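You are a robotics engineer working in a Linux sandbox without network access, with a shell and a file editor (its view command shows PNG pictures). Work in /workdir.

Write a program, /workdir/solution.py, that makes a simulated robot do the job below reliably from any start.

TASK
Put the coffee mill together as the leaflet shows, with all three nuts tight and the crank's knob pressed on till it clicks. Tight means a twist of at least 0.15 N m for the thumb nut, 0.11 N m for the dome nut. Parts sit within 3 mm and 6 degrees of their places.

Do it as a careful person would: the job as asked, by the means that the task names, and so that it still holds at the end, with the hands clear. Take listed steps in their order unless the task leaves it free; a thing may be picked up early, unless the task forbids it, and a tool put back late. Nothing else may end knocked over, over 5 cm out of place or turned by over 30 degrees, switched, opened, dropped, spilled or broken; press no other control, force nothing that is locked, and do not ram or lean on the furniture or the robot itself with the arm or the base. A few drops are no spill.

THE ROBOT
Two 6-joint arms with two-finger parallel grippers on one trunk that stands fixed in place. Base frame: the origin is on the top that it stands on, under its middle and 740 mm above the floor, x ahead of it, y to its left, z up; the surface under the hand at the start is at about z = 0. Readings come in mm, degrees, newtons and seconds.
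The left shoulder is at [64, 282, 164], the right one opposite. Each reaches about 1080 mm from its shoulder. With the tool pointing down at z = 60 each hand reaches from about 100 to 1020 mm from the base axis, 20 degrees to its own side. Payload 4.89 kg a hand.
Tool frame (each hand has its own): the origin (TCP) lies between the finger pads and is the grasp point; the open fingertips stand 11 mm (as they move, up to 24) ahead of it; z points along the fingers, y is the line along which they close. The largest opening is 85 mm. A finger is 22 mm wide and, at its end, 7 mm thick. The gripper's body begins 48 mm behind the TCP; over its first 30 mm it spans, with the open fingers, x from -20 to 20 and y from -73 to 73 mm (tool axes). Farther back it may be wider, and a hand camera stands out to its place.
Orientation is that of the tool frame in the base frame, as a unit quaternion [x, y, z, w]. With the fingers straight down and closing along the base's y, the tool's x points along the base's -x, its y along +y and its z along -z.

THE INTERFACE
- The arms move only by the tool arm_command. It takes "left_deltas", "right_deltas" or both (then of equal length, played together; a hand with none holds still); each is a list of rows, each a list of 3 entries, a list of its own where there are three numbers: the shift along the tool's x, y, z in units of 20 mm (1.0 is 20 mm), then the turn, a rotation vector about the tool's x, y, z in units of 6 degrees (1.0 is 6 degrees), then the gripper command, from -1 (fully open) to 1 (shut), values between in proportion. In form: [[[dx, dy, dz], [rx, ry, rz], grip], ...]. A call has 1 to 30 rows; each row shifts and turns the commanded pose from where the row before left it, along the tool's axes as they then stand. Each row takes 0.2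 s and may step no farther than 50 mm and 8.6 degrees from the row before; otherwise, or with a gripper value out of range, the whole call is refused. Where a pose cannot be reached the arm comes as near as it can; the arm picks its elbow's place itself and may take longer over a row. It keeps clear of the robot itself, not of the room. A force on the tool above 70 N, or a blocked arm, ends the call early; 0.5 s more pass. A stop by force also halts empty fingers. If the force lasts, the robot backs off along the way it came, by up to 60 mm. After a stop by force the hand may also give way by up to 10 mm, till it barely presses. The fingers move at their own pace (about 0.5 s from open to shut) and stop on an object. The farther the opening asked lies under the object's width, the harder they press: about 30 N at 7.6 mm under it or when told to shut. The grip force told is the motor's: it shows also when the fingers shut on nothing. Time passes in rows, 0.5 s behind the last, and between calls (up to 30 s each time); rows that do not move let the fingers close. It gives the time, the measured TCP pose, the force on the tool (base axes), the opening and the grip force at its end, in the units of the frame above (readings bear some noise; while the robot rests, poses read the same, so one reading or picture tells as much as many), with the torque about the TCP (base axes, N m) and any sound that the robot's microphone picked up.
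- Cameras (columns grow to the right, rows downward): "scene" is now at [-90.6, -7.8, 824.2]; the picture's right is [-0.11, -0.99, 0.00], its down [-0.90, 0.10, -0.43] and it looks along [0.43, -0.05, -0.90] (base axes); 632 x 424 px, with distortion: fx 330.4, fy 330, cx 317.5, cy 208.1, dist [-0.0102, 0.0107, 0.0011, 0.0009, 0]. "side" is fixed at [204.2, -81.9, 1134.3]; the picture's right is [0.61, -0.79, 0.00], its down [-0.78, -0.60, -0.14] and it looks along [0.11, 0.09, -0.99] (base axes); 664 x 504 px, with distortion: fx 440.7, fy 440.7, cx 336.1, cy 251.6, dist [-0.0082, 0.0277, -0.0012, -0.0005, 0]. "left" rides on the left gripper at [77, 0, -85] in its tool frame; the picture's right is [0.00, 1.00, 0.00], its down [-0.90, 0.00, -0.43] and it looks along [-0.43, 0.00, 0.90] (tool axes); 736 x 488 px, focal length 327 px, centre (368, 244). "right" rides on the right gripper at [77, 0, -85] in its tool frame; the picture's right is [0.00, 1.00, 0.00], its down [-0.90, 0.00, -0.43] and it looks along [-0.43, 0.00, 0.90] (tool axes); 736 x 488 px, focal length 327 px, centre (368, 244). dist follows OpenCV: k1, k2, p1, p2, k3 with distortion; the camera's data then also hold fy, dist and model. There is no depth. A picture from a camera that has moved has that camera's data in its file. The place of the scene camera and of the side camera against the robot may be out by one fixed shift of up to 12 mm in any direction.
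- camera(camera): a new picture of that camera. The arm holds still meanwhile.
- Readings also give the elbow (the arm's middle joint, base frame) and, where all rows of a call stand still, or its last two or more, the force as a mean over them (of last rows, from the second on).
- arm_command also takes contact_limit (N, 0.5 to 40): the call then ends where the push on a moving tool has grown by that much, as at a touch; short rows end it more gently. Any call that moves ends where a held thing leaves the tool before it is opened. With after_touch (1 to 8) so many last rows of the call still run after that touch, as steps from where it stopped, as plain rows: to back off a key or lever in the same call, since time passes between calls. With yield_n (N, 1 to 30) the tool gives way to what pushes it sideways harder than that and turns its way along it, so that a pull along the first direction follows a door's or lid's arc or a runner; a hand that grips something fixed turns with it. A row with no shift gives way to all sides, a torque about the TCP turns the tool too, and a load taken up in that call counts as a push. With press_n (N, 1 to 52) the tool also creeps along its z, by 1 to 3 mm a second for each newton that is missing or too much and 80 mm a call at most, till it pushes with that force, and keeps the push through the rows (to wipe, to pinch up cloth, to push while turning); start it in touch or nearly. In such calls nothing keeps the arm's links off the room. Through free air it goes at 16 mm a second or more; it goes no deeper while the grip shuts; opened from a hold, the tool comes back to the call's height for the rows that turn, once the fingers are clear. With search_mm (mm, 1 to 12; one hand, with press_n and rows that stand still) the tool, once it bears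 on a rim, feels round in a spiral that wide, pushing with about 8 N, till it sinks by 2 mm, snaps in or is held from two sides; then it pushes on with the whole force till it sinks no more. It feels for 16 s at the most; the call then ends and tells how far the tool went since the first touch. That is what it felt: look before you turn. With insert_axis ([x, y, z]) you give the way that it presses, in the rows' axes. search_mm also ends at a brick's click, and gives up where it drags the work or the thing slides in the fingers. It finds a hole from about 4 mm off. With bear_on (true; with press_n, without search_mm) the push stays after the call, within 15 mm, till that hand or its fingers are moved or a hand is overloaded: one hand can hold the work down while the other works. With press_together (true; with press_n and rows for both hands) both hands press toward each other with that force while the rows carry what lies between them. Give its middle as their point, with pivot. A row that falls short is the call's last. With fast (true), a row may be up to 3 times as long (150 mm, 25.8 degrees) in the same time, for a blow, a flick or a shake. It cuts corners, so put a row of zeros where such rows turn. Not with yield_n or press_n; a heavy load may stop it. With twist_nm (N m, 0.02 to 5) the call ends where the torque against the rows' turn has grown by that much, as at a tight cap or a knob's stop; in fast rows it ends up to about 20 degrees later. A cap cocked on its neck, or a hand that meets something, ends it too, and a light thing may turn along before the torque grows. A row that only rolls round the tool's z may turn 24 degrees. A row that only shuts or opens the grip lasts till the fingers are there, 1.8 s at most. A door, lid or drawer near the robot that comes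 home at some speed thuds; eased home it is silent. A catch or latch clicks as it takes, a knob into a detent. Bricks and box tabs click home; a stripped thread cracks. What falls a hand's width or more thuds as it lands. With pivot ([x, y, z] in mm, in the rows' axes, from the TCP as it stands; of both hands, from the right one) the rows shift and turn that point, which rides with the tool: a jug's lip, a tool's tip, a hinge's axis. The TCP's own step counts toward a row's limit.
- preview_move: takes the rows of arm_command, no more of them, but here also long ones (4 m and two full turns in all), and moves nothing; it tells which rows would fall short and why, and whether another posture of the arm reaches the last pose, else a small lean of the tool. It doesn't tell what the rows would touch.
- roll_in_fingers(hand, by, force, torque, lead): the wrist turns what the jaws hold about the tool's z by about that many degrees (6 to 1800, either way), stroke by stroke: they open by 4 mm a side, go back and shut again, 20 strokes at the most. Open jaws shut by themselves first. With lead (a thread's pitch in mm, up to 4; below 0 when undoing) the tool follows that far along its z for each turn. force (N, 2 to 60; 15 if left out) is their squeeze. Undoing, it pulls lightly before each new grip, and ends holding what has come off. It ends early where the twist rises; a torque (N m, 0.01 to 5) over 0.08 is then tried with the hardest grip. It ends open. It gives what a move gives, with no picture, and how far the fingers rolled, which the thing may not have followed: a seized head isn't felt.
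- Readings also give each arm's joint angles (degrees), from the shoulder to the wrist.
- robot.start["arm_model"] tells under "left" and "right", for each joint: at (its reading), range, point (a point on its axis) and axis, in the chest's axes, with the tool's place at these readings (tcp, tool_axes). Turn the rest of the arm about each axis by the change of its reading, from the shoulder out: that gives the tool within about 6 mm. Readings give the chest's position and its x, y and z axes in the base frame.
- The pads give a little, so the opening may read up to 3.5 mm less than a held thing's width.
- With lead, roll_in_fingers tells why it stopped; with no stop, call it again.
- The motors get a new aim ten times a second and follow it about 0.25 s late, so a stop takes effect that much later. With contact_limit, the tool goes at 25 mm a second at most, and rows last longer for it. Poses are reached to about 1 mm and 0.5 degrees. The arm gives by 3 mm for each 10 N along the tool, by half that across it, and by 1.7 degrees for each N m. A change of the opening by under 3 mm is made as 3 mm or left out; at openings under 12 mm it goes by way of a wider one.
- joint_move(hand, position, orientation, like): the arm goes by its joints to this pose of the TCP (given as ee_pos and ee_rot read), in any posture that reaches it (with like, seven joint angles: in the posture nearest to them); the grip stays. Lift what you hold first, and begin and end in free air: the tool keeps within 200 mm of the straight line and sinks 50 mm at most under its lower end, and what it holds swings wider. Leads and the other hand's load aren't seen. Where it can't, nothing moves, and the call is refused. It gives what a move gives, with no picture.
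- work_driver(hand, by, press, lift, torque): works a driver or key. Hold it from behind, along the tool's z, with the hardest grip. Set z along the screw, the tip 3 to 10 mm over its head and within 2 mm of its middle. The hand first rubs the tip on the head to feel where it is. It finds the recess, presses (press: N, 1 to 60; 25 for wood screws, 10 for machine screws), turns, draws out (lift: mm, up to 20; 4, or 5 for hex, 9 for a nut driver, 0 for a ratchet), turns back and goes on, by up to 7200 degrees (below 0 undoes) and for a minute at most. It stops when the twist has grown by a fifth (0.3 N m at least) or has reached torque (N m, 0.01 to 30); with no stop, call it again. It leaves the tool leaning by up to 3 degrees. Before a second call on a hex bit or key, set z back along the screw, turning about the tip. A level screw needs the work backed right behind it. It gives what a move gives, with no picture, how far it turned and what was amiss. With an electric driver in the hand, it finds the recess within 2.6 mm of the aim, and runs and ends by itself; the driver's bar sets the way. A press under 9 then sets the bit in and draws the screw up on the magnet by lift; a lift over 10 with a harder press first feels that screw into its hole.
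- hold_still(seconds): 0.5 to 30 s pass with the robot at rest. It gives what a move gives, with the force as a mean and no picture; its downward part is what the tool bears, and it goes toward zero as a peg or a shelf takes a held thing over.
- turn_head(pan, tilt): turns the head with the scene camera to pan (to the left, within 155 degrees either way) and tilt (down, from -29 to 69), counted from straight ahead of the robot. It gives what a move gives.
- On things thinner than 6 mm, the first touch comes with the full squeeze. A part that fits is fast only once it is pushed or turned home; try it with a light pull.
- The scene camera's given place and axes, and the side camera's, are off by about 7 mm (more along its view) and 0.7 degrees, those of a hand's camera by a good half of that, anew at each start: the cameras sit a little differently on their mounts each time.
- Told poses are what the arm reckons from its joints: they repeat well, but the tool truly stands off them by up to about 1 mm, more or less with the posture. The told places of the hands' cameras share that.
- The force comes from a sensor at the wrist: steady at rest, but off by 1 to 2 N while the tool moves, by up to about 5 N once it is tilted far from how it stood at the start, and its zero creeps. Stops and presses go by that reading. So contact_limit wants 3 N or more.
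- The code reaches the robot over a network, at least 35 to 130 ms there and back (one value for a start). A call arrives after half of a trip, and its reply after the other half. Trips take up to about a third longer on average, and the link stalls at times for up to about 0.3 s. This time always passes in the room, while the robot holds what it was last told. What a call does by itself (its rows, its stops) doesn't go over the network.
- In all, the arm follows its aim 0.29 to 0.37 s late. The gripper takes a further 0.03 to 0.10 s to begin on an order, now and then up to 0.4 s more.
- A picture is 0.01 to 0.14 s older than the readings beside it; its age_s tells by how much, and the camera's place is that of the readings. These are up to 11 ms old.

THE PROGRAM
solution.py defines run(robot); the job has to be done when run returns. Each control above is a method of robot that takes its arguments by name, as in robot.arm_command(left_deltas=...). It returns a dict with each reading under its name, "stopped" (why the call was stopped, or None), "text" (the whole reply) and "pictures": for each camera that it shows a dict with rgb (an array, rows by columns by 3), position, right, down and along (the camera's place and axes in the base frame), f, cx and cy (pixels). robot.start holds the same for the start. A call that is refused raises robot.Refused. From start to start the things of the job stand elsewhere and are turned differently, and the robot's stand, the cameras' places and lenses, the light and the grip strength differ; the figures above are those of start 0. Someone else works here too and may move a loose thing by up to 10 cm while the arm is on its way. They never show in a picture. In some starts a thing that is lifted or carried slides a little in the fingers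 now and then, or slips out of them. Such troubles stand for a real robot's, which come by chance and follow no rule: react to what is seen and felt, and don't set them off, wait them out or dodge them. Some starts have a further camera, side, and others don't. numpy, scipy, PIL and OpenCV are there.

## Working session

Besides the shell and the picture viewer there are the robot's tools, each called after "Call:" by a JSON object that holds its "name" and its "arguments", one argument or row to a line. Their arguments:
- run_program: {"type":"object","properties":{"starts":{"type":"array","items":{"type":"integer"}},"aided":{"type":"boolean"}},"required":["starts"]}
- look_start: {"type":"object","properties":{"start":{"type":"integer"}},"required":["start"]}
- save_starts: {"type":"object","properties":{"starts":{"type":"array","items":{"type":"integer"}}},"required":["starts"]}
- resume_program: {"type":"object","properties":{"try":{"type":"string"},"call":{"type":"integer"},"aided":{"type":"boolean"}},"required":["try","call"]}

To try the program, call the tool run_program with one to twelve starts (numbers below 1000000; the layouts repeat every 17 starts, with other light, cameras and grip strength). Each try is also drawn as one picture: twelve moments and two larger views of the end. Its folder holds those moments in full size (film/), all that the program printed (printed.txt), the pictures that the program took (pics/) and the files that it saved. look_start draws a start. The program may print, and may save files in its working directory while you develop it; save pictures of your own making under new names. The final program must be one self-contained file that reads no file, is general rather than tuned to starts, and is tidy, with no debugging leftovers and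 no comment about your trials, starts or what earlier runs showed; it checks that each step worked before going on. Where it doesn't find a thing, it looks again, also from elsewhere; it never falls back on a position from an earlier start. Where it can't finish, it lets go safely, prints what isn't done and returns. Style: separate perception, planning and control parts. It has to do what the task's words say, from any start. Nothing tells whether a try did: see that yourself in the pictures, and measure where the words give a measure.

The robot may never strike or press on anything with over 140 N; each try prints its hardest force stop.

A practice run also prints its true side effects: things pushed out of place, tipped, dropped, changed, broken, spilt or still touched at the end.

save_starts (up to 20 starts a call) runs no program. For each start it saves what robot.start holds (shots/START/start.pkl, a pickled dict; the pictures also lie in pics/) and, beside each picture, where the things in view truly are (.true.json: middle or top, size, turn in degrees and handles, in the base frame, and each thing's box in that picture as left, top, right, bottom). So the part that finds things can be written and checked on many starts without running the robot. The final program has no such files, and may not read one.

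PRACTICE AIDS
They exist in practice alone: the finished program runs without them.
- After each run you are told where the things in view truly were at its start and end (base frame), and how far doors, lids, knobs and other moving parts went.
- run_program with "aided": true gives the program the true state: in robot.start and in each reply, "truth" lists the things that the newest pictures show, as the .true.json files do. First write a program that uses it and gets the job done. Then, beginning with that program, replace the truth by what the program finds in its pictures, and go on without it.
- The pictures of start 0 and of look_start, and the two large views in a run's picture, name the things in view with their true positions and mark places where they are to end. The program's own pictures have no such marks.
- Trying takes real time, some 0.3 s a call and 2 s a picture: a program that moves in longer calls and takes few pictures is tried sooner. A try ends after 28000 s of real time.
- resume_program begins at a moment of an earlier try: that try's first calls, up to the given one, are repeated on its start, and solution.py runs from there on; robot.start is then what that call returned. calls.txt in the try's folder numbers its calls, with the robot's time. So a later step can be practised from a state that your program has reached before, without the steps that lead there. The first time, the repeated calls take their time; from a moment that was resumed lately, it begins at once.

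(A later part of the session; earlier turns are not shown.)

```bash
cd /workdir && cat src/60_hands.py src/65_scout.py
```

```text
class Lost(StepFailed):
    """A part is not where it was thought to be; it is marked as astray."""

    def __init__(self, thing, why):
        super().__init__(f"the {thing.kind.name} {why}")
        thing.lose()


class Workshop:
    """Both arms and what is known of the table; moves, takes and sets down parts."""

    def __init__(self, robot):
        self.robot, self.arms = robot, [Arm(robot, hand) for hand in HANDS]
        self.things, self.reserved, self.shunned = [], [], []
        self.fixed, self.depth = Room.round_robot(TALL), 610.0

    def one(self, kind):
        return next(thing for thing in self.things if thing.kind is kind)

    def other(self, arm):
        return self.arms[arm is self.arms[0]]

    def load(self, arm):
        return next((thing for thing in self.things if thing.holder is arm), None)

    def group(self, thing):
        """The thing and all that is fitted to it."""
        return [thing] + [part for fitted in self.things if fitted.holder is thing for part in self.group(fitted)]

    def scenery(self, without=()):
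        return [(thing.kind.solid, thing.pose) for thing in self.things if thing not in without]

    def room(self, without=(), extra=()):
        standing = [thing for thing in self.things if thing not in without and thing.holder not in self.arms]
        return Room(self.fixed, standing + list(extra), self.depth, self.shunned)

    def reaches(self, room):
        """For each arm, what it can reach while the other is parked."""
        parked = {arm: arm.kinematics.links(arm.kinematics.solve(arm.parking)) for arm in self.arms}
        return {arm: Reach(arm.kinematics, parked[self.other(arm)], room) for arm in self.arms}

    # -- moving ---------------------------------------------------------------

    def travel(self, arm, pose, opening=None, alone=True):
        """Takes the tool to `pose` over everything on the table; if `alone`, the other arm is parked first."""
        other, load = self.other(arm), self.load(arm)
        if alone and not other.parked:
            self.travel(other, other.parking, alone=False)
        skin = Gripper.skin(round(max(arm.gap, opening or 0)))[::2]
        if load:
            skin = np.vstack([skin, apply(load.local, load.kind.solid.skin[::len(load.kind.solid.skin) // 300])])
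        reach = Reach(arm.kinematics, other.kinematics.links(other.joints), self.room())
        for _ in range(2):
            legs = reach.route(arm.aim, pose, skin)
            if legs is None:
                raise StepFailed(f"the {arm.hand} arm has no clear way to {pose[:3, 3].round()}")
            arrived = True
            if opening is not None and abs(opening - arm.opening) > 1:
                if legs[0][-1][2, 3] > arm.aim[2, 3] + 2:
                    arrived = arm.play(legs.pop(0))
                arm.opening = opening if arrived else arm.opening
            arrived = arrived and arm.play([stop for leg in legs for stop in leg + leg[-1:]] + [pose])
            self.check_hold(arm)
            if arrived:
                return
            if arm.stopped:
                break
        raise StepFailed(f"the {arm.hand} arm stopped on its way: {arm.stopped or 'it fell short'}")

    def go_to_any(self, options, opening=None):
        """Takes the handiest arm to the best of the (pose, cost) options; returns that arm, None if none can."""
        reaches, found = self.reaches(self.room()), []
        for arm, (pose, cost) in itertools.product(self.arms, options):
            strain, joints = reaches[arm].effort([pose])
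            if strain < np.inf and reaches[arm].passable([joints], Gripper.skin(85)[::4]):
                busy = arm.parked + 5 * bool(self.load(arm))
                found.append((cost + strain + busy + np.abs(joints - arm.joints).max() / 200, arm, pose))
        if not found:
            return None
        _, arm, pose = min(found, key=lambda option: option[0])
        self.travel(arm, pose, None if self.load(arm) else opening)
        return arm

    def choose_parking(self):
        """Lets each arm wait as far out as its shoulder can swing without meeting a part."""
        for arm, reach in self.reaches(self.room()).items():
            arm.parking = arm.berths[max(0, reach.stretch(arm.berths)[0] - 1)]

    def check_hold(self, arm):
        load = self.load(arm)
        if load and arm.gap < max(arm.grasp.width - 6, 0.25 * arm.grasp.width):
            raise Lost(load, "slipped out of the fingers")

    # -- measuring ------------------------------------------------------------

    def spot(self, thing, pictures, within=8.0):
        """Measures a thing that stands on the table, with all that is fitted to it; tells whether it was seen."""
        group = self.group(thing)
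        members = [(part.kind.solid, part.pose) for part in group]
        turns = thing.kind.shows_turn(thing.pose)
        span = np.arange(-within, within + 0.1, 1.0)
        match = Match(members, thing.footing, pictures, self.scenery(group))
        match.scan(span, span, 0, 0, 0, np.linspace(-0.8, 0.8, 7) * within if turns else 0)
        match.refine((2, 2, 0.3 if thing.kind is CASE else 0.1, 0, 0, 2 * turns)).rate()
        seen = match.support > 0.35 and match.share > 0.1
        if seen:
            thing.local = match.pose
        return seen

    def examine(self, thing):
        """Looks at a part that may have tumbled from close by and from two sides, to see how it lies."""
        place, pictures = apply(thing.pose, thing.kind.solid.middle)[:2], []
        for _ in range(2 * (len(thing.kind.rests) > 1)):
            arm = self.go_to_any([
                (tool_pose((*place, 10), yaw, lean) @ shift(z=-away), away / 40 + abs(lean) / 15
                 + sum(3 * max(0.0, 1 - abs(wrap(yaw - tool_yaw(picture.tool))) / 120) for picture in pictures))
                for away in (65, 100, 150) for yaw in range(0, 360, 20) for lean in (0, 25)], 85)
            pictures += [arm.look()] if arm else []
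        if pictures:
            match = likeliest_lie(thing.kind, place, pictures, self.scenery([thing]))
            if match.support > 0.3:
                thing.local = match.pose

    def in_fingers(self, arm, picture):
        """A match for the held part that moves along the pads, along their closing line and upward."""
        load, middle = self.load(arm), apply(arm.pose, arm.grasp.middle)
        return Match([(load.kind.solid, load.pose)], shift(*middle) @ turn("z", tool_yaw(arm.pose)), [picture])

    def gauge_gripped(self, arm):
        """Measures where the fingers have taken a part that still stands."""
        load = self.load(arm)
        match = self.in_fingers(arm, arm.look()).scan(np.arange(-4, 4.1, 0.5), 0, 0, 0, 0, 0, blur=1.0)
        match.refine((1, 0.3, 0, 0, 0, 0.5 * bool(load.kind.period)), (3, 2, 2, 1.5)).rate()
        if match.support > 0.3:
            load.hand_to(arm, match.pose)
        arm.taken = load.local

    def gauge_carried(self, arm, picture):
        """Measures whether the part has slid down or swung in the fingers; tells whether it has by much."""
        load = self.load(arm)
        spin = 0.3 * bool(load.kind.period)
        firm = self.in_fingers(arm, picture).refine((0.15, 0.2, 0.15, 0, 0.1, spin), (2, 2, 1.5, 1.5)).rate()
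        slid = self.in_fingers(arm, picture)
        slid.scan(0, 0, np.arange(-12, 2.1, 0.5), 0, np.arange(-14, 14.1, 2.0), 0, blur=1.0)
        slid.refine((0.2, 0.2, 1.5, 0.3, 1.5, spin), (3, 2, 2, 1.5)).rate()
        match = slid if slid.support > firm.support + (0.13 if load.kind.shiny else 0.08) else firm
        if match.support > 0.3:
            load.hand_to(arm, match.pose)
        drift = untwist(inverse(arm.taken) @ load.local)
        return np.linalg.norm(drift[:3]) > 2.5 or np.linalg.norm(drift[3:5]) > 3

    # -- taking and setting down ----------------------------------------------

    def grip(self, arm, thing, grasp, tool, height):
        """Comes down from `height` over the pose `tool` and shuts the fingers on the thing there."""
        arm.feel(raised(tool, height), tool, force=8.0)
        why = "is not free: the fingers met something on their way down"
        if arm.pose[2, 3] < tool[2, 3] + 2.5:
            arm.jaws(0)
            arm.grasp, why = grasp, f"is not as it seemed: the fingers closed to {arm.gap:.1f} mm on it"
            if max(grasp.width - 4, 0.25 * grasp.width) < arm.gap < grasp.width + 2:
                return
            arm.jaws(grasp.opening)
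        arm.move(raised(tool, height))
        raise Lost(thing, why) if thing.holder is None else StepFailed(f"the {thing.kind.name} {why}")

    def take(self, thing, plan, alone=True):
        """Grips the thing as planned, after a last look at it."""
        arm, grasp = plan.arm, plan.grasp
        thing.local = plan.source
        tool = thing.pose @ grasp.tool
        top = apply(thing.pose, thing.kind.solid.skin)[:, 2].max()
        height = np.clip(top + 45 - tool[2, 3], 40, 80)
        try:
            self.travel(arm, raised(tool, height), grasp.opening, alone)
            if not self.spot(thing, [arm.look()], 12):
                raise Lost(thing, "is no longer in its place")
            tool = thing.pose @ grasp.tool
            self.grip(arm, thing, grasp, tool, height)
        except StepFailed:
            self.shunned.append(tool)
            raise
        off = apply(inverse(arm.pose), tool[:3, 3])
        thing.holder, thing.local = arm, shift(off[0], 0, off[2]) @ inverse(grasp.tool)
        self.gauge_gripped(arm)

    def release(self, arm, holder=None, pose=None):
        self.load(arm).hand_to(holder, pose)
        arm.jaws(arm.grasp.opening)

    def set_down(self, arm, goal):
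        """Stands what the arm holds on the table."""
        thing = self.load(arm)
        self.travel(arm, raised(goal, 25) @ inverse(thing.local))
        self.gauge_carried(arm, arm.look())
        arm.feel(raised(goal, 12) @ inverse(thing.local), raised(goal, -5) @ inverse(thing.local),
                 force=8.0 if thing.kind is CASE else 4.0)
        self.check_hold(arm)
        if thing.pose[2, 3] - goal[2, 3] > 10:
            self.reserved.append(Thing(thing.kind, goal))
            raise StepFailed(f"the {thing.kind.name} came down on something")
        self.release(arm, None, goal)

    def carry(self, thing, plan):
        self.take(thing, plan)
        self.set_down(plan.arm, plan.goal)
        if min(plan.source[2, 2], plan.goal[2, 2]) < 0.95:
            self.examine(thing)

    def put_away(self, arm):
        """Sets what the arm holds on a free spot."""
        thing = self.load(arm)
        errand = self.errand(thing)
        for rest in thing.kind.rests:
            holds = errand.stop(itertools.islice(errand.free_spots(rest), 60)).holds(arm.grasp).get(arm)
            if holds:
                return self.set_down(arm, min(holds, key=lambda hold: hold[0])[2])
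        raise StepFailed(f"there is no free spot for the {thing.kind.name}")

    # -- fetching -------------------------------------------------------------

    def errand(self, thing, without=(), extra=()):
        """Planning for one part, as if the things in `without` were gone and those in `extra` were there."""
        room = self.room([thing, *without], extra)
        spare = self.room([thing, *without], [*extra, *self.reserved])
        return Errand(thing, room, spare, self.reaches(room), self.one(CASE).pose[:2, 3])

    def make_room(self, thing):
        """Moves away a neighbour that keeps the hands from the thing."""
        loose = [part for part in self.things if part.holder is None and part is not thing and part.kind is not CASE]
        loose.sort(key=lambda part: np.linalg.norm(part.pose[:2, 3] - thing.pose[:2, 3]))
        for count in range(1, 4):
            if self.errand(thing, loose[:count]).within_reach():
                for part in reversed(loose[:count]):
                    plan = self.errand(part).aside()
                    if plan is not None:
                        return self.carry(part, plan)
        raise StepFailed(f"no hand can get at the {thing.kind.name}")

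    def move_aside(self, thing):
        for _ in range(4):
            plan = self.errand(thing).aside()
            if plan is not None:
                return self.carry(thing, plan)
            self.make_room(thing)
        raise StepFailed(f"there is no free spot for the {thing.kind.name}")

    def stage(self, thing, grasps, places, way, reaches=None):
        """Plans to bring the thing to one of the places at the mill; first moves it to a handier spot if need be.

        If `reaches` are given, they hold for that last transfer.
        """
        for attempt in range(8):
            errand = self.errand(thing)
            target = Stop(places, self.room([thing] + self.group(self.one(CASE))), reaches or errand.reaches, way)
            if not any(target.holds(grasp) for grasp in grasps):
                break
            plan = errand.onward(thing.pose, target, grasps) if thing.upright else None
            relay = errand.relay(target, grasps) if plan is None or plan.cost - plan.grasp.cost > 5 + attempt else None
            if relay is not None:
                self.carry(thing, relay)
            elif plan is not None:
                return plan
            else:
                self.make_room(thing)
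        raise StepFailed(f"no hand can bring the {thing.kind.name} to its place")


class Scout(Workshop):
    """Finds the parts on the table, at first and whenever one has gone astray."""
    STATIONS = [(460, -400, 60), (420, -280, 30), (380, 80, -30), (460, -160, 60), (260, -160, 150), (260, -340, 120)]
    CLOSER = [(x, y) for y in range(-440, 441, 220) for x in ((160, 320, 470) if abs(y) < 300 else (300, 470))]
    TABLE = (0, -600), (640, 600)

    def snap(self, arm):
        """A picture in which it is known what the robot's own limbs hide."""
        other, picture = self.other(arm), arm.look()
        picture.limbs = Limbs(np.vstack([Room.MAST, arm.kinematics.links(arm.joints)[:6],
                                         other.kinematics.links(other.joints)]))
        return picture

    def survey(self):
        """Pictures of the whole table from high above, by both hands."""
        pictures = []
        for arm in sorted(self.arms, key=lambda arm: arm.parked):
            for x, y, yaw in self.STATIONS:
                pose = tool_pose((x, arm.kinematics.side * y, 330), arm.kinematics.side * yaw, -25)
                self.travel(arm, pose, None if self.load(arm) else 85)
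                pictures.append(self.snap(arm))
        return pictures

    def look_over(self, places):
        """A picture of each of these places that a hand can get over, from nearer by."""
        pictures = []
        for place in places:
            options = [(tool_pose((*place, z), yaw, lean) @ shift(back), abs(lean + 25) / 20 + z / 60 + back / 60)
                       for z in (230, 320) for yaw in range(0, 360, 30) for lean, back in ((-25, 0), (0, 0), (0, 120))]
            arm = self.go_to_any(options, 85)
            if arm:
                pictures.append(self.snap(arm))
        return pictures

    def look_round(self, arm, point):
        """Three pictures with the open hand over a point, the wrist turned between them."""
        middle = arm.kinematics.solve(tool_pose(point, 90 * arm.kinematics.side))
        if middle is None:
            raise StepFailed(f"the {arm.hand} arm does not reach {np.round(point)}")
        pictures = []
        for spin in np.array([-70, 0, 70]) * (-1 if arm.joints[5] > 0 else 1):
            self.travel(arm, arm.kinematics.frames(np.r_[middle[:5], spin])[5], 85)
            pictures.append(arm.look())
        return pictures

    def discover(self, kinds, overview):
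        """Adds a part of each of these kinds to the things; looks again from nearer by for those not seen."""
        for again in (False, True):
            overview, missing = Overview(self.look_over(self.CLOSER), *self.TABLE) if again else overview, []
            for kind in kinds:
                pose = overview.find(kind, self.things, kind.usual_rest)
                if pose is None:
                    missing.append(kind)
                else:
                    self.things.append(Thing(kind, pose))
            if not missing:
                return
            kinds = missing
        raise StepFailed("not found: " + ", ".join(kind.name for kind in kinds))

    def explore(self):
        """Finds all parts, and whatever else stands on the table."""
        self.things, self.fixed = [], Room.round_robot(TALL)
        for arm in self.arms:
            arm.move(raised(arm.aim, max(0.0, arm.parking[2, 3] - arm.aim[2, 3])), arm.parking)
        pictures = self.survey()
        for arm in self.arms:
            calibrate_on_fingers([picture for picture in pictures if picture.mount is arm.mount])
        self.discover([CASE], Overview(pictures, *self.TABLE))
        self.fixed = Room.round_robot(obstacle_heights(pictures, self.things, Room.CHART))
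        self.calibrate()
        self.discover(KINDS[1:], Overview(pictures, *self.TABLE))
        self.fixed = Room.round_robot(obstacle_heights(pictures, self.things, Room.CHART))
        self.depth = max(self.depth, *(thing.pose[0, 3] + 75 for thing in self.things))

    def calibrate(self):
        """Learns how each hand's camera sits, from the case seen at three turns of the wrist."""
        case = self.one(CASE)
        for arm in sorted(self.arms, key=lambda arm: arm.parked):
            pictures = self.look_round(arm, (*case.pose[:2, 3], 210))
            calibrate_on_fingers(pictures)
            if not self.spot(case, pictures, 10):
                raise StepFailed("the case is no longer in its place")
            pose = calibrate_on_solid(pictures, CASE.solid, case.pose, [])
            case.local = flat_pose(*pose[:2, 3], yaw_of(pose), pose[2, 3])

    def find_opening(self):
        """Looks at the case from the side, to tell the face with the drawer's opening from the opposite one."""
        case, contrasts = self.one(CASE), {}
        for flip in (0, 180):
            face = case.pose @ turn("z", flip) @ shift(y=-58)
            options = [(face @ turn("z", bearing) @ tool_pose((0, -away, z), 90, lean), abs(bearing) / 20 + z / 50)
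                       for bearing in range(-45, 46, 15) for away, z in ((130, 165), (90, 165), (150, 230))
                       for lean in (0, 15)]
            arm = self.go_to_any(options, 85)
            if arm:
                picture = arm.look()
                self.spot(case, [picture], 6)
                contrasts[flip] = lintel_contrast(picture, case.pose @ turn("z", flip))
        if not contrasts:
            raise StepFailed("no hand can look at the case's front or back")
        case.local = case.local @ turn("z", max((0, 180), key=lambda flip: contrasts.get(flip, 0.33)))

    def find_again(self, thing):
        """Looks for a part round its last place, then all over the table, and takes note of others that have moved."""
        place = np.clip(thing.pose[:2, 3], *self.TABLE)
        searches = [(lambda: self.look_over(place + [(-50, -60), (60, 0), (-50, 60)]), (place - 170, place + 170)),
                    (self.survey, self.TABLE), (lambda: self.look_over(self.CLOSER), self.TABLE)]
        for look, (low, high) in searches:
            overview = Overview(look(), low, high)
            moved = [part for part in self.things if part is not thing and part.holder is None
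                     and np.all((low < part.pose[:2, 3]) & (part.pose[:2, 3] < high))
                     and overview.pictures and not self.spot(part, overview.pictures, 6)]
            for part in [thing] + moved if overview.pictures else ():
                self.locate(part, overview, moved)
            if not thing.astray:
                return self.examine(thing)
        raise StepFailed(f"the {thing.kind.name} is nowhere to be seen")

    def locate(self, thing, overview, doubtful):
        group, before = self.group(thing), thing.pose
        known = [part for part in self.things if part not in group and part.holder not in self.arms
                 and not (part in doubtful and part.kind is not thing.kind)]
        fitted = [(part.kind.solid, inverse(before) @ part.pose) for part in group[1:]]
        pose = overview.find(thing.kind, known, thing.kind.rests_toward(before)[-1], fitted)
        if pose is not None:
            flipped = thing.kind is CASE and abs(wrap(yaw_of(pose) - yaw_of(before))) > 90
            thing.local, thing.astray = pose @ turn("z", 180 * flipped), False
```

```bash
cd /workdir && sed -n 1,260p src/70_job.py
```

```text
class Seat(typing.NamedTuple):
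    """Where a part goes: its poses in the frame of its `base`, the grasps for it and the heights to look from.

    Let go, the part may stand `proud` of its seat until it is pressed home, or `sag` until it is clamped.
    """
    poses: list
    grasps: list
    looks: tuple = ()
    base: Kind = CASE
    proud: float = 0.0
    sag: np.ndarray = np.eye(4)


def spun(pose, angles=range(0, 360, 15)):
    return [pose @ turn("z", angle) for angle in angles]


SEATS = {
    DRAWER: Seat([shift(0, -18, 15)], [Grasp(wall.turned(), -20, 0, 2) for wall in DRAWER.pinches[:2]]),
    SHAFT: Seat(spun(shift(z=62)), [Grasp(SHAFT.pinches[0])], (34,)),
    RING: Seat(spun(shift(z=79.5), (0, 180)), [Grasp(RING.pinches[0], -21, 0, -9)], (112, 20)),
    HOPPER: Seat(spun(shift(z=86.5), (-20, 0, 20, 160, 180, 200)), [Grasp(pinch) for pinch in HOPPER.pinches[:2]], (106, 26)),
    BRIDGE: Seat(spun(shift(z=130), (0, 180)), [Grasp(BRIDGE.pinches[0])], (64, 24)),
    THUMB_NUT: Seat(spun(shift(55, 0, 139)), [Grasp(THUMB_NUT.pinches[0])], (28, 16)),
    BUSH: Seat(spun(shift(z=139)), [Grasp(BUSH.pinches[0])], (54,)),
    WHEEL: Seat(spun(shift(z=148)), [Grasp(WHEEL.pinches[0])], (45,)),
    CRANK: Seat([flat_pose(0, 0, 90, 158)], [Grasp(CRANK.pinches[0]), Grasp(CRANK.pinches[0].turned())], (36, 25),
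                sag=shift(z=0.5) @ turn("y", 6.5)),
    DOME_NUT: Seat(spun(shift(z=170)), [Grasp(DOME_NUT.pinches[0])], (26, 15)),
    KNOB: Seat(spun(shift(85, 0, 10)), [Grasp(KNOB.pinches[0])], (34, 23), CRANK, proud=2.5),
}
PITCH = 1.0
STUDS = [SEATS[THUMB_NUT]._replace(poses=spun(shift(x, 0, 139))) for x in (55, -55)]
CRANK_HOLDS = [Grasp(Pinch((85, 0, 1), 20, 9, 180 + swing, slack=22, cost=abs(swing) / 60), lean, 2, 6)
               for swing in (0, 14, -14) for lean in (58, 66)]
CRANK_TURNS = [Grasp(CRANK.pinches[1]), Grasp(CRANK.pinches[1].turned())]


def drawer_lane(case_pose):
    """Where the drawer is held before the case, and the shifts that the hand makes from there."""
    steps = [(0, 82, 0), (44, -15, 50), (-44, -15, 50), (44, 55, 0), (-44, 55, 0)]
    return [(case_pose @ shift(0, -138, 16), 0.0)], [case_pose[:3, :3] @ step for step in steps]


class Assembly(Scout):
    """The leaflet's steps."""

    def spot_mill(self, pictures, within=4):
        """Measures where the mill stands and, once the crank is on, which way that points."""
        case, crank = self.one(CASE), self.one(CRANK)
        if not (self.spot(case, pictures, within) or self.spot(case, pictures, 14)):
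            raise Lost(case, "is no longer in its place")
        if crank.holder is case:
            group = self.group(crank)
            match = Match([(part.kind.solid, part.pose) for part in group], case.pose, pictures, self.scenery(group))
            spread = (0.3, 0.3, 1.0, 0, 0, 2)
            known = copy.copy(match).refine(spread).rate()
            match.scan(0, 0, 0, 0, 0, np.arange(-180, 180, 1.5)).refine(spread).rate()
            match = match if match.support > known.support + 0.12 else known
            crank.local = turn("z", yaw_of(inverse(case.pose) @ match.frame)) @ crank.local

    def inspect(self):
        """Measures the mill from above."""
        place = self.one(CASE).pose[:2, 3]
        arm = self.go_to_any([(tool_pose((*place, 250), yaw, lean), abs(lean) / 10)
                              for yaw in range(0, 360, 15) for lean in (0, 20, -20, 40)])
        if arm is None:
            raise StepFailed("no hand can get over the mill")
        self.spot_mill([arm.look()], 8)

    # -- case and drawer ------------------------------------------------------

    def choose_stand(self):
        """A pose for the case at which the mill can be built, and the parts that have to make way first."""
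        case = self.one(CASE)
        loose = [thing for thing in self.things if thing is not case]
        movable = functools.cache(lambda thing: self.errand(thing, loose).within_reach())
        for pose, in_the_way in itertools.islice(stands(case, loose, self.room(self.things)), 600):
            room = self.room(in_the_way + [case, self.one(DRAWER)])
            reaches = self.reaches(room)
            works = [Stop([(pose @ place, 0.0) for place in SEATS[kind].poses[::3]], room, reaches)
                     .holds(SEATS[kind].grasps[0]) for kind in (RING, THUMB_NUT, KNOB)]
            if any(sum(min(hold[0] for hold in holds) < 1.5 for holds in work.values()) < 2 for work in works):
                continue
            places, way = drawer_lane(pose)
            lane = Stop(places, room, reaches, way)
            if not any(hold[0] < 1.5 for grasp in SEATS[DRAWER].grasps
                       for holds in lane.holds(grasp).values() for hold in holds):
                continue
            mill = [Thing(CASE, pose)] + [Thing(kind, pose @ SEATS[kind].poses[0]) for kind in (HOPPER, CRANK)]
            in_the_way += [thing for thing in loose if thing not in in_the_way
                           and np.linalg.norm(thing.pose[:2, 3] - pose[:2, 3]) < 190
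                           and not self.errand(thing, self.things, mill).within_reach()]
            if all(map(movable, in_the_way)) and (np.allclose(pose, case.footing) or self.case_move(pose, in_the_way)):
                return pose, in_the_way
        raise StepFailed("there is no place for the case with room for the drawer before it")

    def case_move(self, pose, without=()):
        errand = self.errand(self.one(CASE), without)
        return cheapest_transfer(errand.here, errand.stop([(pose, 0.0)]), CASE.grasps[:12])

    def place_case(self):
        """Stands the case where both hands reach it, with a free lane before its opening."""
        case = self.one(CASE)
        pose, in_the_way = self.choose_stand()
        self.reserved = [Thing(CASE, pose), Thing(DRAWER, pose @ shift(y=-138))]
        for thing in in_the_way:
            self.move_aside(thing)
        if not np.allclose(pose, case.footing):
            plan = self.case_move(pose)
            if plan is None:
                raise StepFailed("no hand can move the case")
            self.carry(case, plan)
            self.inspect()

    def fit_drawer(self):
        """Slides the drawer most of the way in by its side wall, then pushes it home by its knob."""
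        case, drawer, seat = self.one(CASE), self.one(DRAWER), SEATS[DRAWER]
        if drawer.holder is not case:
            self.find_opening()
            self.place_case()
            self.slide_drawer(case, drawer, seat)
        reaches = self.reaches(self.room())
        pushes = [(arm, [case.pose @ tool_pose((0, y, 32), yaw, lean) @ shift(z=-Gripper.tip(0))
                         for y in (drawer.local[1, 3] - 87, -93)])
                  for arm in self.arms for yaw, lean in ((-90, -20), (-90, -35), (90, 30))]
        efforts = [reaches[arm].effort(way + [raised(way[0], 60)])[0] + arm.parked for arm, way in pushes]
        arm, (start, end) = pushes[np.argmin(efforts + np.arange(len(pushes)) % 3)]
        self.travel(arm, start, 0)
        for _ in range(3):
            if arm.feel(end, force=10.0, step=3.0) or np.linalg.norm(arm.pose[:3, 3] - end[:3, 3]) < 5:
                break
        arm.move(shift(*case.pose[:3, 1] * -14) @ arm.aim, raised(start, 70))
        drawer.local = seat.poses[0]
        picture = arm.look()
        self.spot_mill([picture], 6)
        match = Match([(DRAWER.solid, drawer.pose)], drawer.pose, [picture], self.scenery([drawer]))
        match.scan(0, np.arange(-50, 2.1, 1.0), 0, 0, 0, 0).refine((0.5, 2, 0.5, 0, 0, 0.5)).rate()
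        out = -(inverse(drawer.pose) @ match.pose)[1, 3]
        if out > 2:
            drawer.local = drawer.local @ shift(y=-out)
            raise StepFailed(f"the drawer still stands {out:.0f} mm out")
        self.reserved = []

    def slide_drawer(self, case, drawer, seat):
        plan = self.stage(drawer, seat.grasps, *drawer_lane(case.pose))
        self.take(drawer, plan)
        arm = plan.arm

        def at(y, z):
            return case.pose @ shift(0, y, z) @ inverse(drawer.local)

        self.travel(arm, at(-140, 22))
        for lift in (16, 17, 15):
            picture = arm.look()
            self.gauge_carried(arm, picture)
            self.spot_mill([picture])
            arm.feel(at(-140, lift), at(-135, lift))
            arm.feel(at(-132, lift), at(-58, lift), force=7.0)
            if (inverse(case.pose) @ drawer.pose)[1, 3] > -80:
                self.release(arm, case, case.pose @ shift(0, (inverse(case.pose) @ drawer.pose)[1, 3], 15))
                arm.move(shift(*case.pose[:3, :3] @ (0, -12, 40)) @ arm.aim)
                return
            arm.move(at(-140, lift), at(-140, 22))
            self.check_hold(arm)
        raise StepFailed("the drawer does not go into its opening")

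    # -- parts that are set on from above -------------------------------------

    def bring(self, thing, seat, costs=None):
        """Fetches the part and holds it over its seat; returns the arm and the chosen pose on the seat."""
        base = self.one(seat.base)
        places = [(base.pose @ pose, cost) for pose, cost in zip(seat.poses, costs or itertools.repeat(0.0))]
        plan = self.stage(thing, seat.grasps, places, [(0, 0, seat.looks[0])])
        self.take(thing, plan)
        self.travel(plan.arm, raised(plan.goal, seat.looks[0]) @ inverse(thing.local))
        return plan.arm, inverse(base.pose) @ plan.goal

    def over(self, arm, seat, place, height):
        """The tool pose that holds the part at a height over its seat."""
        return raised(self.one(seat.base).pose @ place, height) @ inverse(self.load(arm).local)

    def standoff(self, arm, seat, place):
        """How far the held part is above its seat."""
        self.check_hold(arm)
        return (inverse(self.one(seat.base).pose @ place) @ self.load(arm).pose)[2, 3]

    def measure(self, arm, pictures=(), strict=False):
        """Measures the held part and the mill; with `strict`, a part that has slid has to be taken anew."""
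        picture = arm.look()
        slid = self.gauge_carried(arm, picture)
        self.spot_mill([*pictures, picture])
        if slid and strict:
            raise StepFailed(f"the {self.load(arm).kind.name} has slid in the fingers")
        return picture

    def lower(self, arm, seat, place, pictures=(), strict=False):
        """Lowers the part, correcting at each height to look from, till it meets something; returns its standoff."""
        for upper, under in zip(seat.looks, seat.looks[1:] + (-6,)):
            self.measure(arm, pictures, strict)
            if not arm.feel(self.over(arm, seat, place, upper - 2), self.over(arm, seat, place, under), force=4.0):
                break
        return self.standoff(arm, seat, place)

    def leave(self, arm, thing, seat, place):
        """Lets go of a part that sits on the mill, and checks in a picture that it stays."""
        thing.holder, thing.local = self.one(seat.base), place @ seat.sag
        arm.jaws(arm.grasp.opening)
        arm.move(raised(arm.aim, 60))
        picture = arm.look()
        self.spot_mill([picture])
        match = Match([(thing.kind.solid, thing.pose)], thing.pose, [picture], self.scenery([thing]))
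        if match.scan(*[np.arange(-2, 2.1, 1.0)] * 2, 0, 0, 0, 0).rate().support < 0.15 and match.share > 0.2:
            raise Lost(thing, "has not stayed in its place")

    def fit(self, kind, seat=None, costs=None):
        """Sets a part on its seat; where it hangs up, feels round for the way down, and else tries anew."""
        thing, seat = self.one(kind), seat or SEATS[kind]
        if thing.holder is not None:
            return
        arm, place = self.bring(thing, seat, costs)
        for attempt, swing in enumerate((0, 0, 15, -15) if kind is CRANK else (0, 0, 0)):
            aim = place @ turn("z", swing)
            gap = self.lower(arm, seat, aim)
            if gap > 2.5 + seat.proud:
                arm.press(10, search_mm=2 + min(attempt, 2))
                gap = self.standoff(arm, seat, aim)
            if gap < 2.5 + seat.proud + attempt / 2:
                return self.leave(arm, thing, seat, aim)
            arm.move(raised(arm.aim, max(0, seat.looks[0] - gap)))
        raise StepFailed(f"the {kind.name} stays {gap:.0f} mm above its seat")

    def fit_crank(self):
        """Sets the crank on the shaft's square, pointing sideways so that a hand can hold it later."""
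        case, seat = self.one(CASE), SEATS[CRANK]
        if self.one(CRANK).holder is case:
            return
        pictures = self.look_round(min(self.arms, key=lambda arm: arm.parked), (*case.pose[:2, 3], 190))
        self.spot_mill(pictures)
        angle = square_angle(case.pose @ SEATS[SHAFT].poses[0], pictures, self.scenery())
        poses = spun(seat.poses[0], angle + np.arange(0, 360, 90))
        costs = [0.0 if self.crank_holds(case.pose @ pose) else 3.0 for pose in poses]
        self.fit(CRANK, seat._replace(poses=poses), costs)

    def level_crank(self, swing=0.0):
        """The pose of the fitted crank if it is lifted level and swung on by some degrees."""
        return self.one(CASE).pose @ flat_pose(0, 0, yaw_of(self.one(CRANK).local) + swing, SEATS[CRANK].poses[0][2, 3])

    def crank_holds(self, pose):
        """The ways, best first, as (cost, arm, grasp), to hold the crank while the other hand turns the dome nut."""
        room, found = self.room(self.group(self.one(CASE))), []
        reaches = self.reaches(room)
        for arm, grasp in itertools.product(self.arms, CRANK_HOLDS):
            turner = self.other(arm).kinematics
            joints = turner.solve(tool_pose((*pose[:2, 3], 205), 90 * turner.side))
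            if joints is not None and room.crowding([pose @ grasp.tool], grasp.opening)[0] < np.inf:
                sweep = np.vstack([turner.links(np.r_[joints[:5], spin]) for spin in range(-160, 161, 20)])
                tool = pose @ grasp.tool
```

```bash
cd /workdir && sed -n 260,520p src/70_job.py; cat dev/hooks.py dev/exp7.py dev/exp8.py
```

```text
                tool = pose @ grasp.tool
                cost = max(Reach(arm.kinematics, sweep, room).effort([tool])[0],
                           reaches[arm].effort([tool, raised(tool, 50)])[0])
                found.append((cost + grasp.cost - CRANK_HOLDS[0].cost, arm, grasp))
        return sorted((hold for hold in found if hold[0] < 2.8), key=lambda hold: hold[0])

    def turn_crank(self, angle):
        """Turns the crank by its arm till it points along `angle` in the case's frame."""
        crank = self.one(CRANK)

        def swings():
            left = wrap(angle - yaw_of(crank.local))
            return np.linspace(0, left, 2 + int(abs(left) / 7))

        for _ in range(5):
            if abs(swings()[-1]) < 1.2:
                return
            reaches = self.reaches(self.room())
            arcs = [(arm, grasp, *reaches[arm].stretch([self.level_crank(swing) @ grasp.tool for swing in swings()]))
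                    for arm in self.arms for grasp in CRANK_TURNS]
            arm, grasp, count, _ = max(arcs, key=lambda arc: arc[2] - (arc[3] + 0.5 * arc[0].parked) / 10)
            if count < 2:
                break
            self.travel(arm, raised(crank.pose @ grasp.tool, 55), grasp.opening)
            self.spot_mill([arm.look()])
            self.grip(arm, crank, grasp, crank.pose @ grasp.tool, 50)
            hold, steps = inverse(crank.pose) @ arm.aim, swings()[:count]
            arm.play([self.level_crank(swing) @ hold for swing in steps])
            crank.local = turn("z", steps[-1]) @ crank.local
            arm.jaws(grasp.opening)
            arm.move(raised(arm.aim, 70))
            self.spot_mill([arm.look()])
        raise StepFailed("the crank does not come to point as the leaflet shows")

    # -- nuts and knob --------------------------------------------------------

    def start_nut(self, arm, nut, seat, place):
        """Sets the held nut on its stud and turns it under a light push till a light pull shows that it has caught."""
        for attempt in range(3):
            first = self.measure(arm, strict=True)
            swing = -Arm.STROKE / 2 - arm.wound
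            arm.spin(swing, 0)
            place, free = place @ turn("z", -swing), arm.force[2]
            gap = self.lower(arm, seat, place, [first], strict=True)
            if attempt:
                arm.press(6, search_mm=2)
            axis = flat_pose(*nut.pose[:2, 3])
            arm.press(4, [axis @ turn("z", -part) @ inverse(axis) @ arm.aim for part in np.linspace(0, Arm.STROKE, 40)])
            self.check_hold(arm)
            place, seated = place @ turn("z", -Arm.STROKE), arm.pose
            for lift in (4, 7):
                arm.play([raised(seated, lift)] * 4)
                if arm.force[2] < free - 2.7:
                    arm.move(seated)
                    return nut.hand_to(self.one(CASE))
            arm.feel(raised(seated, max(9.0, seat.looks[0] - gap)), step=2.0)
        raise StepFailed(f"the {nut.kind.name} does not catch on its thread")

    def return_to_nut(self, arm, nut, seat):
        """Brings the open fingers round a nut that has caught on its stud."""
        def at():
            return flat_pose(*nut.pose[:2, 3], 90 * arm.kinematics.side, nut.pose[2, 3]) @ seat.grasps[0].tool

        self.travel(arm, raised(at(), 40), seat.grasps[0].opening, alone=False)
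        self.spot_mill([arm.look()])
        arm.feel(raised(at(), 35), at(), force=8.0)

    def tighten(self, arm, nut, seat, torque):
        """Runs down a nut that the fingers are at, in long strokes while it turns freely, and tightens it."""
        grasp = arm.grasp = seat.grasps[0]

        def centred():
            return nut.pose @ turn("z", tool_yaw(arm.aim) - tool_yaw(nut.pose)) @ grasp.tool

        nut.local, stalls = flat_pose(*nut.local[:2, 3], z=nut.local[2, 3]), 0
        while stalls < 2 and nut.local[2, 3] > seat.poses[0][2, 3] + 1.0:
            arm.spin(-Arm.STROKE / 2 - arm.wound, grasp.width + 10, centred())
            stalls += not arm.spin(Arm.STROKE, 0, twist_nm=0.09)
            if arm.gap < grasp.width - 6:
                raise Lost(nut, "has come off its stud")
            nut.local[2, 3] -= PITCH * (arm.wound + Arm.STROKE / 2) / 360
        arm.spin(-75 - arm.wound, grasp.width + 10, centred())
        for _ in range(4):
            arm.roll(1800, force=15, torque=torque, lead=PITCH)
            if "torque asked" in arm.text:
                nut.local = seat.poses[0]
                arm.jaws(grasp.opening)
                arm.move(raised(arm.aim, 60))
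                return
        raise StepFailed(f"the {nut.kind.name} does not come tight")

    def fit_thumb_nut(self, seat):
        stud = self.one(CASE).pose @ seat.poses[0]
        nuts = [(np.linalg.norm((stud - thing.pose)[:2, 3]), thing) for thing in self.things if thing.kind is THUMB_NUT]
        _, nut = min((pair for pair in nuts if pair[1].holder is None or pair[0] < 20), key=lambda pair: pair[0])
        if nut.holder is None:
            arm, place = self.bring(nut, seat)
            self.start_nut(arm, nut, seat, place)
        else:
            arm = min(self.arms, key=lambda arm: arm.parked)
            self.return_to_nut(arm, nut, seat)
        self.tighten(arm, nut, seat, 0.22)

    def fit_dome_nut(self):
        """One hand keeps the crank from turning, loosely so that it can rise level; the other screws the nut on."""
        case, crank, nut, seat = self.one(CASE), self.one(CRANK), self.one(DOME_NUT), SEATS[DOME_NUT]
        if not self.crank_holds(self.level_crank()):
            swings = (swing for swing in sorted(range(-180, 180, 15), key=abs)
                      if all(self.crank_holds(self.level_crank(swing + play)) for play in (-4, 4)))
            self.turn_crank(yaw_of(crank.local) + next(swings, 0))
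        holds = self.crank_holds(self.level_crank())
        if not holds:
            raise StepFailed("no hand can hold the crank")
        _, holder, grasp = holds[0]
        arm, plan = self.other(holder), None
        if nut.holder is None:
            holding = holder.kinematics.links(holder.kinematics.solve(self.level_crank() @ grasp.tool))
            plan = self.stage(nut, seat.grasps, [(case.pose @ pose, 0.0) for pose in seat.poses],
                              [(0, 0, seat.looks[0])], {arm: Reach(arm.kinematics, holding, self.room([nut]))})
        self.travel(holder, raised(self.level_crank() @ grasp.tool, 45), grasp.opening)
        self.spot_mill([holder.look()])
        self.grip(holder, crank, grasp, self.level_crank() @ grasp.tool, 40)
        holder.jaws(grasp.width + 3.5)
        if plan is None:
            self.return_to_nut(arm, nut, seat)
        else:
            place = flat_pose(0, 0, yaw_of(plan.goal) - yaw_of(case.pose)) @ seat.poses[0]
            self.take(nut, plan, alone=False)
            self.travel(arm, self.over(arm, seat, place, seat.looks[0]), alone=False)
            self.start_nut(arm, nut, seat, place)
        self.tighten(arm, nut, seat, 0.17)
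        crank.hand_to(case, self.level_crank())
        holder.jaws(grasp.opening)
        self.travel(arm, arm.parking, alone=False)
        self.inspect()

    def fit_knob(self):
        """Sets the knob on the crank's pin and presses on its top with shut fingers, ever harder, till it clicks."""
        knob = self.one(KNOB)
        if knob.holder is None:
            for arm in self.arms:
                arm.sounds = []
            self.fit(KNOB)
        if any(arm.heard("snap", "click") for arm in self.arms):
            return

        def over_top(height, yaw):
            return tool_pose(apply(knob.pose, (0, 0, KNOB.solid.high[2] + Gripper.tip(0) + height)), yaw)

        arm = self.go_to_any([(over_top(25, yaw), 0.0) for yaw in range(0, 360, 15)], 0)
        if arm is None:
            raise StepFailed("no hand can get over the knob")
        self.spot_mill([arm.look()])
        if arm.feel(over_top(20, tool_yaw(arm.aim)), over_top(-10, tool_yaw(arm.aim)), force=4.0):
            raise Lost(knob, "is not on the crank's pin")
        for force in (14, 24, 34, 44, 52, 52):
            arm.press(force, [arm.aim] * 5)
            if arm.heard("snap", "click"):
                break
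        arm.move(raised(arm.aim, 50))
        if not arm.heard("snap", "click"):
            raise StepFailed("the knob does not click")
        self.spot_mill([arm.look()])

    # -- the whole job --------------------------------------------------------

    def steps(self):
        """The job as (name, action) pairs, in the leaflet's order."""
        def setting(*kinds):
            return [(f"fit the {kind.name}", functools.partial(self.fit, kind)) for kind in kinds]

        aligning = functools.partial(self.turn_crank, yaw_of(SEATS[CRANK].poses[0]))
        return [("find the parts", self.explore), ("put in the drawer", self.fit_drawer),
                *setting(SHAFT, RING, HOPPER, BRIDGE),
                ("tighten the first thumb nut", functools.partial(self.fit_thumb_nut, STUDS[0])),
                ("tighten the second thumb nut", functools.partial(self.fit_thumb_nut, STUDS[1])),
                *setting(BUSH, WHEEL), ("fit the crank", self.fit_crank), ("tighten the dome nut", self.fit_dome_nut),
                ("turn the crank as the leaflet shows", aligning), ("press on the knob", self.fit_knob),
                ("check the crank's direction", aligning)]

    def persist(self, action, tries=10):
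        """Runs a step till it works out, with a recovery after each failure."""
        for attempt in range(tries):
            try:
                if attempt:
                    self.recover()
                action()
                return self.choose_parking()
            except StepFailed as trouble:
                if attempt == tries - 1:
                    raise
                print(f"Trying again: {trouble}.")

    def withdraw(self):
        """Opens fingers that are shut on a fitted part; if both hands are at work, parks them, the upper first."""
        for arm in self.arms:
            if not self.load(arm) and arm.opening < arm.gap - 2:
                arm.jaws(arm.gap + 14)
        if not any(arm.parked for arm in self.arms):
            arm = min(self.arms, key=lambda arm: arm.aim[2, 2])
            self.travel(arm, arm.parking, alone=False)

    def recover(self):
        """Finds what has gone astray, measures the mill anew and empties the hands."""
        self.withdraw()
        if len(self.things) == len(KINDS):
            for thing in self.things:
                if thing.astray:
                    self.find_again(thing)
            self.inspect()
            for arm in filter(self.load, self.arms):
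                self.put_away(arm)

    def let_go(self):
        """Empties and parks both hands, as far as that can be done."""
        with contextlib.suppress(StepFailed):
            self.withdraw()
        for arm in sorted(self.arms, key=lambda arm: arm.parked):
            with contextlib.suppress(StepFailed):
                if self.load(arm):
                    self.put_away(arm)
            with contextlib.suppress(StepFailed):
                if self.load(arm):
                    arm.feel(raised(arm.aim, -arm.aim[2, 3]), force=4.0)
                    self.release(arm)
                if not arm.parked:
                    self.travel(arm, arm.parking, alone=False)


def run(robot):
    assembly = Assembly(robot)
    steps = assembly.steps()
    try:
        while steps:
            assembly.persist(steps[0][1])
            steps.pop(0)
        print("The coffee mill is put together.")
    except StepFailed as trouble:
        print(f"Stopped: {trouble}. Not done: " + "; ".join(name for name, _ in steps) + ".")
    finally:
        assembly.let_go()


# ---------------------------------------------------------------- DEV ONLY
import pickle, time, base64, re, traceback
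NAMES={'coffee mill case':CASE,'grounds drawer':DRAWER,'burr shaft':SHAFT,'ring burr':RING,'copper hopper':HOPPER,'mill bridge':BRIDGE,'nylon bush':BUSH,'setting wheel':WHEEL,'mill crank':CRANK,'thumb nut':THUMB_NUT,'dome nut':DOME_NUT,'crank knob':KNOB}
class Dev:
    calls=0; sup=[]; pics=0; events=[]; shop=None; t=0.0; lines=[]; last=None; truth=None; cpu=time.process_time()
def log(*a):
    s=' '.join(str(x) for x in a); open('log.txt','a').write(f'[{Dev.calls} {Dev.t:.0f}s] {s}\n')
def fmt(v,n=1): return '('+' '.join(f'{x:.{n}f}' for x in np.ravel(v))+')'
class Spy:
    def __init__(s,robot,start=None): s._r=robot; s.start=start or robot.start; s.Refused=robot.Refused
    def __getattr__(s,k):
        f=getattr(s._r,k)
        def call(**kw):
            r=f(**kw); Dev.calls+=1; Dev.t=r.get('time_s',Dev.t)
            if 'truth' in r and k=='camera': Dev.truth=r['truth']
            if k=='camera': log('camera',kw['camera']); return r
            if k=='preview_move': log('preview',r['text'][:150]); return r
            h=kw.get('hand') or ('left' if 'left_deltas' in kw else 'right'); o={a:(fmt(b,2) if isinstance(b,list) else b) for a,b in kw.items() if 'deltas' not in a and a!='hand'}
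            extra=[l for l in r['text'].split('\n') if l.strip() and not re.match(r'(time_s|left_|right_|chest|head pan|(left|right) joints allow|.*joints allow a turn)',l)]
            log(k[:4],h[0],len(kw.get(h+'_deltas',[])),o or '','pos',fmt(r[h+'_ee_pos']),'F',fmt(r[h+'_contact_force']),'M',fmt(r[h+'_moment'],2),'gap',r[h+'_finger_gap'],'|',' / '.join(extra)[:420])
            return r
        return call
def state(shop):
    hold=lambda t:None if t.holder is None else t.holder.hand if isinstance(t.holder,Arm) else t.holder.kind.name
    return [(t.kind.name,hold(t),t.local.copy()) for t in shop.things]
def restore_things(shop,st):
    K={k.name:k for k in KINDS}; shop.things=[Thing(K[n],l.copy()) for n,h,l in st]
    for t,(n,h,l) in zip(shop.things,st): t.holder=None if h is None else shop.one(K[h]) if h in K else shop.arms[HANDS.index(h)]
def checkpoint(shop,tag):
    d=dict(call=Dev.calls,things=state(shop),arms=[(a.aim,a.opening,a.mount.error,a.parking) for a in shop.arms],model={k:shop.robot.start[k] for k in('arm_model','chest position')},depth=shop.depth,fixed=cv2.imencode('.png',shop.fixed.astype(np.uint16))[1],extra={k:v for k,v in vars(shop).items() if isinstance(v,(int,float,bool,str,np.ndarray)) and k not in('fixed',)})
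    pickle.dump(d,open(f'ck_{tag}.pkl','wb')); log('CHECKPOINT',tag)
def resume(cls,robot,blob):
    d=pickle.loads(base64.b64decode(blob)); shop=cls(Spy(robot,{**robot.start,**d['model']})); restore_things(shop,d['things']); Dev.calls=d['call']
    for a,(aim,o,m,pk) in zip(shop.arms,d['arms']): a.aim,a.opening,a.mount.error,a.parking=aim,o,m,pk
    vars(shop).update(d['extra']); shop.fixed=cv2.imdecode(d['fixed'],-1).astype(np.float32); Dev.shop=shop; return shop
_look=Arm.look
def look(arm):
    flush(); p=_look(arm); Dev.last=(p,Dev.calls)
    Dev.events.append(dict(call=Dev.calls,hand=arm.hand,gap=p.gap,mount=arm.mount.error.copy(),before=state(Dev.shop),tools=[a.pose for a in Dev.shop.arms],middle=getattr(arm.grasp,'middle',None),truth=Dev.truth)); return p
Arm.look=look
def flush():
    if Dev.last is not None:
        Dev.events[-1].update(after=state(Dev.shop),mount=Dev.last[0].mount.error.copy()); Dev.last=None; pickle.dump(Dev.events,open('events.pkl','wb'))
_play=Arm.play
def play(arm,poses,**o): flush(); return _play(arm,poses,**o)
Arm.play=play
def _wrap_measure(name):
    f=getattr(Workshop,name)
    def g(shop,first,*a,**k):
        t=first if isinstance(first,Thing) else shop.load(first); before=t.local.copy(); Dev.sup=[]; r=f(shop,first,*a,**k)
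        d=untwist(t.local@inverse(before)); d[:3]=t.local[:3,3]-before[:3,3]
        log('   ',name,t.kind.name,r,'change',fmt(d,2),'at',fmt(t.pose[:3,3]),'sup',*[f'{a:.2f}/{b:.2f}' for a,b in Dev.sup]); return r
    setattr(Workshop,name,g)
_rate=Match.rate
def rate(m): _rate(m); Dev.sup.append((m.support,m.share)); return m
Match.rate=rate
for _n in ('spot','gauge_gripped','gauge_carried'): _wrap_measure(_n)
def from_truth(truth):
    things=[]
    for t in truth:
        k=NAMES.get(t['name'])
        if k is None: continue
        x,y,_=t['centre']; P=flat_pose(x,y,t['yaw'])
        if k is CRANK: P=P@shift(-41.5)
        if k is KNOB: P=P@turn('z',180)
        if t['tilt']>45: P=P@shift(-k.solid.middle[2])@k.rests[1]
        things.append(Thing(k,P))
    return things
def _wrap_plan():
    f=Workshop.take
    def g(s,thing,p,**o):
        log('TAKE',thing.kind.name,f'{p.arm.hand} cost {p.cost:.1f} lean {p.grasp.lean} touch {p.grasp.touch:.1f} yaw {tool_yaw(p.source@p.grasp.tool):.0f}>{tool_yaw(p.goal@p.grasp.tool):.0f} from {fmt(p.source[:3,3],0)} to {fmt(p.goal[:3,3],0)} cpu {time.process_time()-Dev.cpu:.0f}'); return f(s,thing,p,**o)
    Workshop.take=g
    h=Assembly.standoff
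    def k(s,a,*p): r=h(s,a,*p); log('    STANDOFF',s.load(a).kind.name,round(r,1)); return r
    Assembly.standoff=k
_wrap_plan()
_sq=square_angle
def square_angle(*a):
    r=_sq(*a); log('    SQUARE',r); return r
_lv=Assembly.leave
def _leave(s,arm,t,*a):
    try: return _lv(s,arm,t,*a)
    finally: log('    LEAVE',t.kind.name,'sup',*[f'{a:.2f}/{b:.2f}' for a,b in Dev.sup[-3:]],)
Assembly.leave=_leave
_Assembly=Assembly
class Assembly(_Assembly):
    ONLY=None
    def __init__(s,robot): super().__init__(robot if isinstance(robot,Spy) else Spy(robot)); Dev.shop=s
    def steps(s):
        def wrapped(name,f):
            def g():
                try: f()
                except StepFailed as e: log('TROUBLE',e); raise
                except Exception: log(traceback.format_exc()); raise
                flush(); checkpoint(s,name.split()[-1 if 'nut' not in name else 2]+('2' if 'check' in name or 'turn' in name else ''))
            return name,g
        return [wrapped(*p) for p in (s.ONLY(s) if s.ONLY else super().steps())]
    def recover(s):
        log('RECOVER')
        try: super().recover()
        except StepFailed as e: log('TROUBLE in recovery',e); raise
        except Exception: log(traceback.format_exc()); raise
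    def let_go(s): super().let_go(); flush(); print('t',Dev.t,'calls',Dev.calls,'cpu',round(time.process_time()-Dev.cpu))
_find=Overview.find; _weigh=Overview.weigh
def find(o,kind,*a):
    Dev.w=[]; r=_find(o,kind,*a)
    mine=[w for w,p in Dev.w if p is r]; rest=[w for w,p in Dev.w if r is None or np.linalg.norm(apply(p,kind.solid.middle)-apply(r,kind.solid.middle))>25]
    log('    FIND',kind.name,None if r is None else fmt(r[:3,3],0)+f' yaw {tool_yaw(r):.0f} up {r[2,2]:.1f}',fmt(mine,2),'next %.2f'%max(rest+[0]),len(Dev.w)); return r
def weigh(o,*a): r=_weigh(o,*a); Dev.w.append(r); return r
Overview.find=find; Overview.weigh=weigh
_lc=lintel_contrast
def lintel_contrast(p,pose): r=_lc(p,pose); log('    LINTEL yaw %.0f'%yaw_of(pose),'%.3f'%r); return r
def true_of(thing):
    mid=apply(thing.pose,thing.kind.solid.middle); T=[t for t in Dev.truth or [] if NAMES.get(t['name']) is thing.kind]
    t=min(T,key=lambda t:np.linalg.norm(mid-t['centre'])) if T else None
    return f'belief {fmt(mid,0)} tilt {np.degrees(np.arccos(np.clip(thing.pose[2,2],-1,1))):.0f} truth '+(f"{fmt(t['centre'],0)} tilt {t['tilt']}" if t else 'unseen')
def drops(s):
    rng=np.random.default_rng(int(s.robot.start['left_ee_pos'][0]*10+s.robot.start['right_ee_pos'][0]*7))
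    order=[DOME_NUT,THUMB_NUT,RING,KNOB,DOME_NUT,THUMB_NUT,BUSH,WHEEL,SHAFT,BRIDGE,CRANK,HOPPER,DRAWER]
    for n,kind in enumerate(order):
        thing=[t for t in s.things if t.kind is kind][-(n>3)]
        try:
            plan=s.errand(thing).aside()
            if plan is None: log('DROP no plan',kind.name); continue
            arm=plan.arm; s.take(thing,plan); h=rng.uniform(90,220); lean=rng.choice([0,0,25,40]) if kind not in (DRAWER,) else 0
            end=raised(plan.goal,h)@inverse(thing.local); way=unit(np.r_[rng.normal(size=2),0])*45
            for ang in (lean,-lean,0):
                e=end@turn('y',ang)
                if s.reaches(s.room())[arm].effort([shift(*-way)@e,shift(*way)@e])[0]<np.inf: break
            s.travel(arm,shift(*-way)@e); arm.opening=min(85,arm.grasp.opening); thing.hand_to(None,raised(plan.goal,0)); arm.move(e,shift(*way)@e); arm.move(arm.aim); thing.lose()
            log('DROP',kind.name,'h %.0f lean %d'%(h,ang)); s.find_again(thing); log('DROPPED',kind.name,true_of(thing))
            if not thing.upright:
                s.stage(thing,SEATS[kind].grasps,[(p,0.0) for p in spun(shift(330,0,200))],[(0,0,20)]); log('ERECTED',kind.name,true_of(thing))
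        except StepFailed as e:
            log('DROP TROUBLE',kind.name,e,true_of(thing))
            try:
                for t in s.things:
                    if t.astray:
                        try: s.find_again(t); log('REFOUND',t.kind.name,true_of(t))
                        except StepFailed as e: log('NOT FOUND',t.kind.name); t.astray=False
                for a in filter(s.load,s.arms): s.put_away(a)
            except StepFailed as e: log('GIVE UP',e); return
        except Exception: log(traceback.format_exc())
Assembly.ONLY=staticmethod(lambda s:[('find the parts',s.explore),('drop the parts',lambda:drops(s))])
_ll=likeliest_lie
def likeliest_lie(kind,*a):
    m=_ll(kind,*a); log('    LIE',kind.name,'up %.2f sup %.2f n %d'%(m.pose[2,2],m.support,getattr(m,'extent',0))); return m
```

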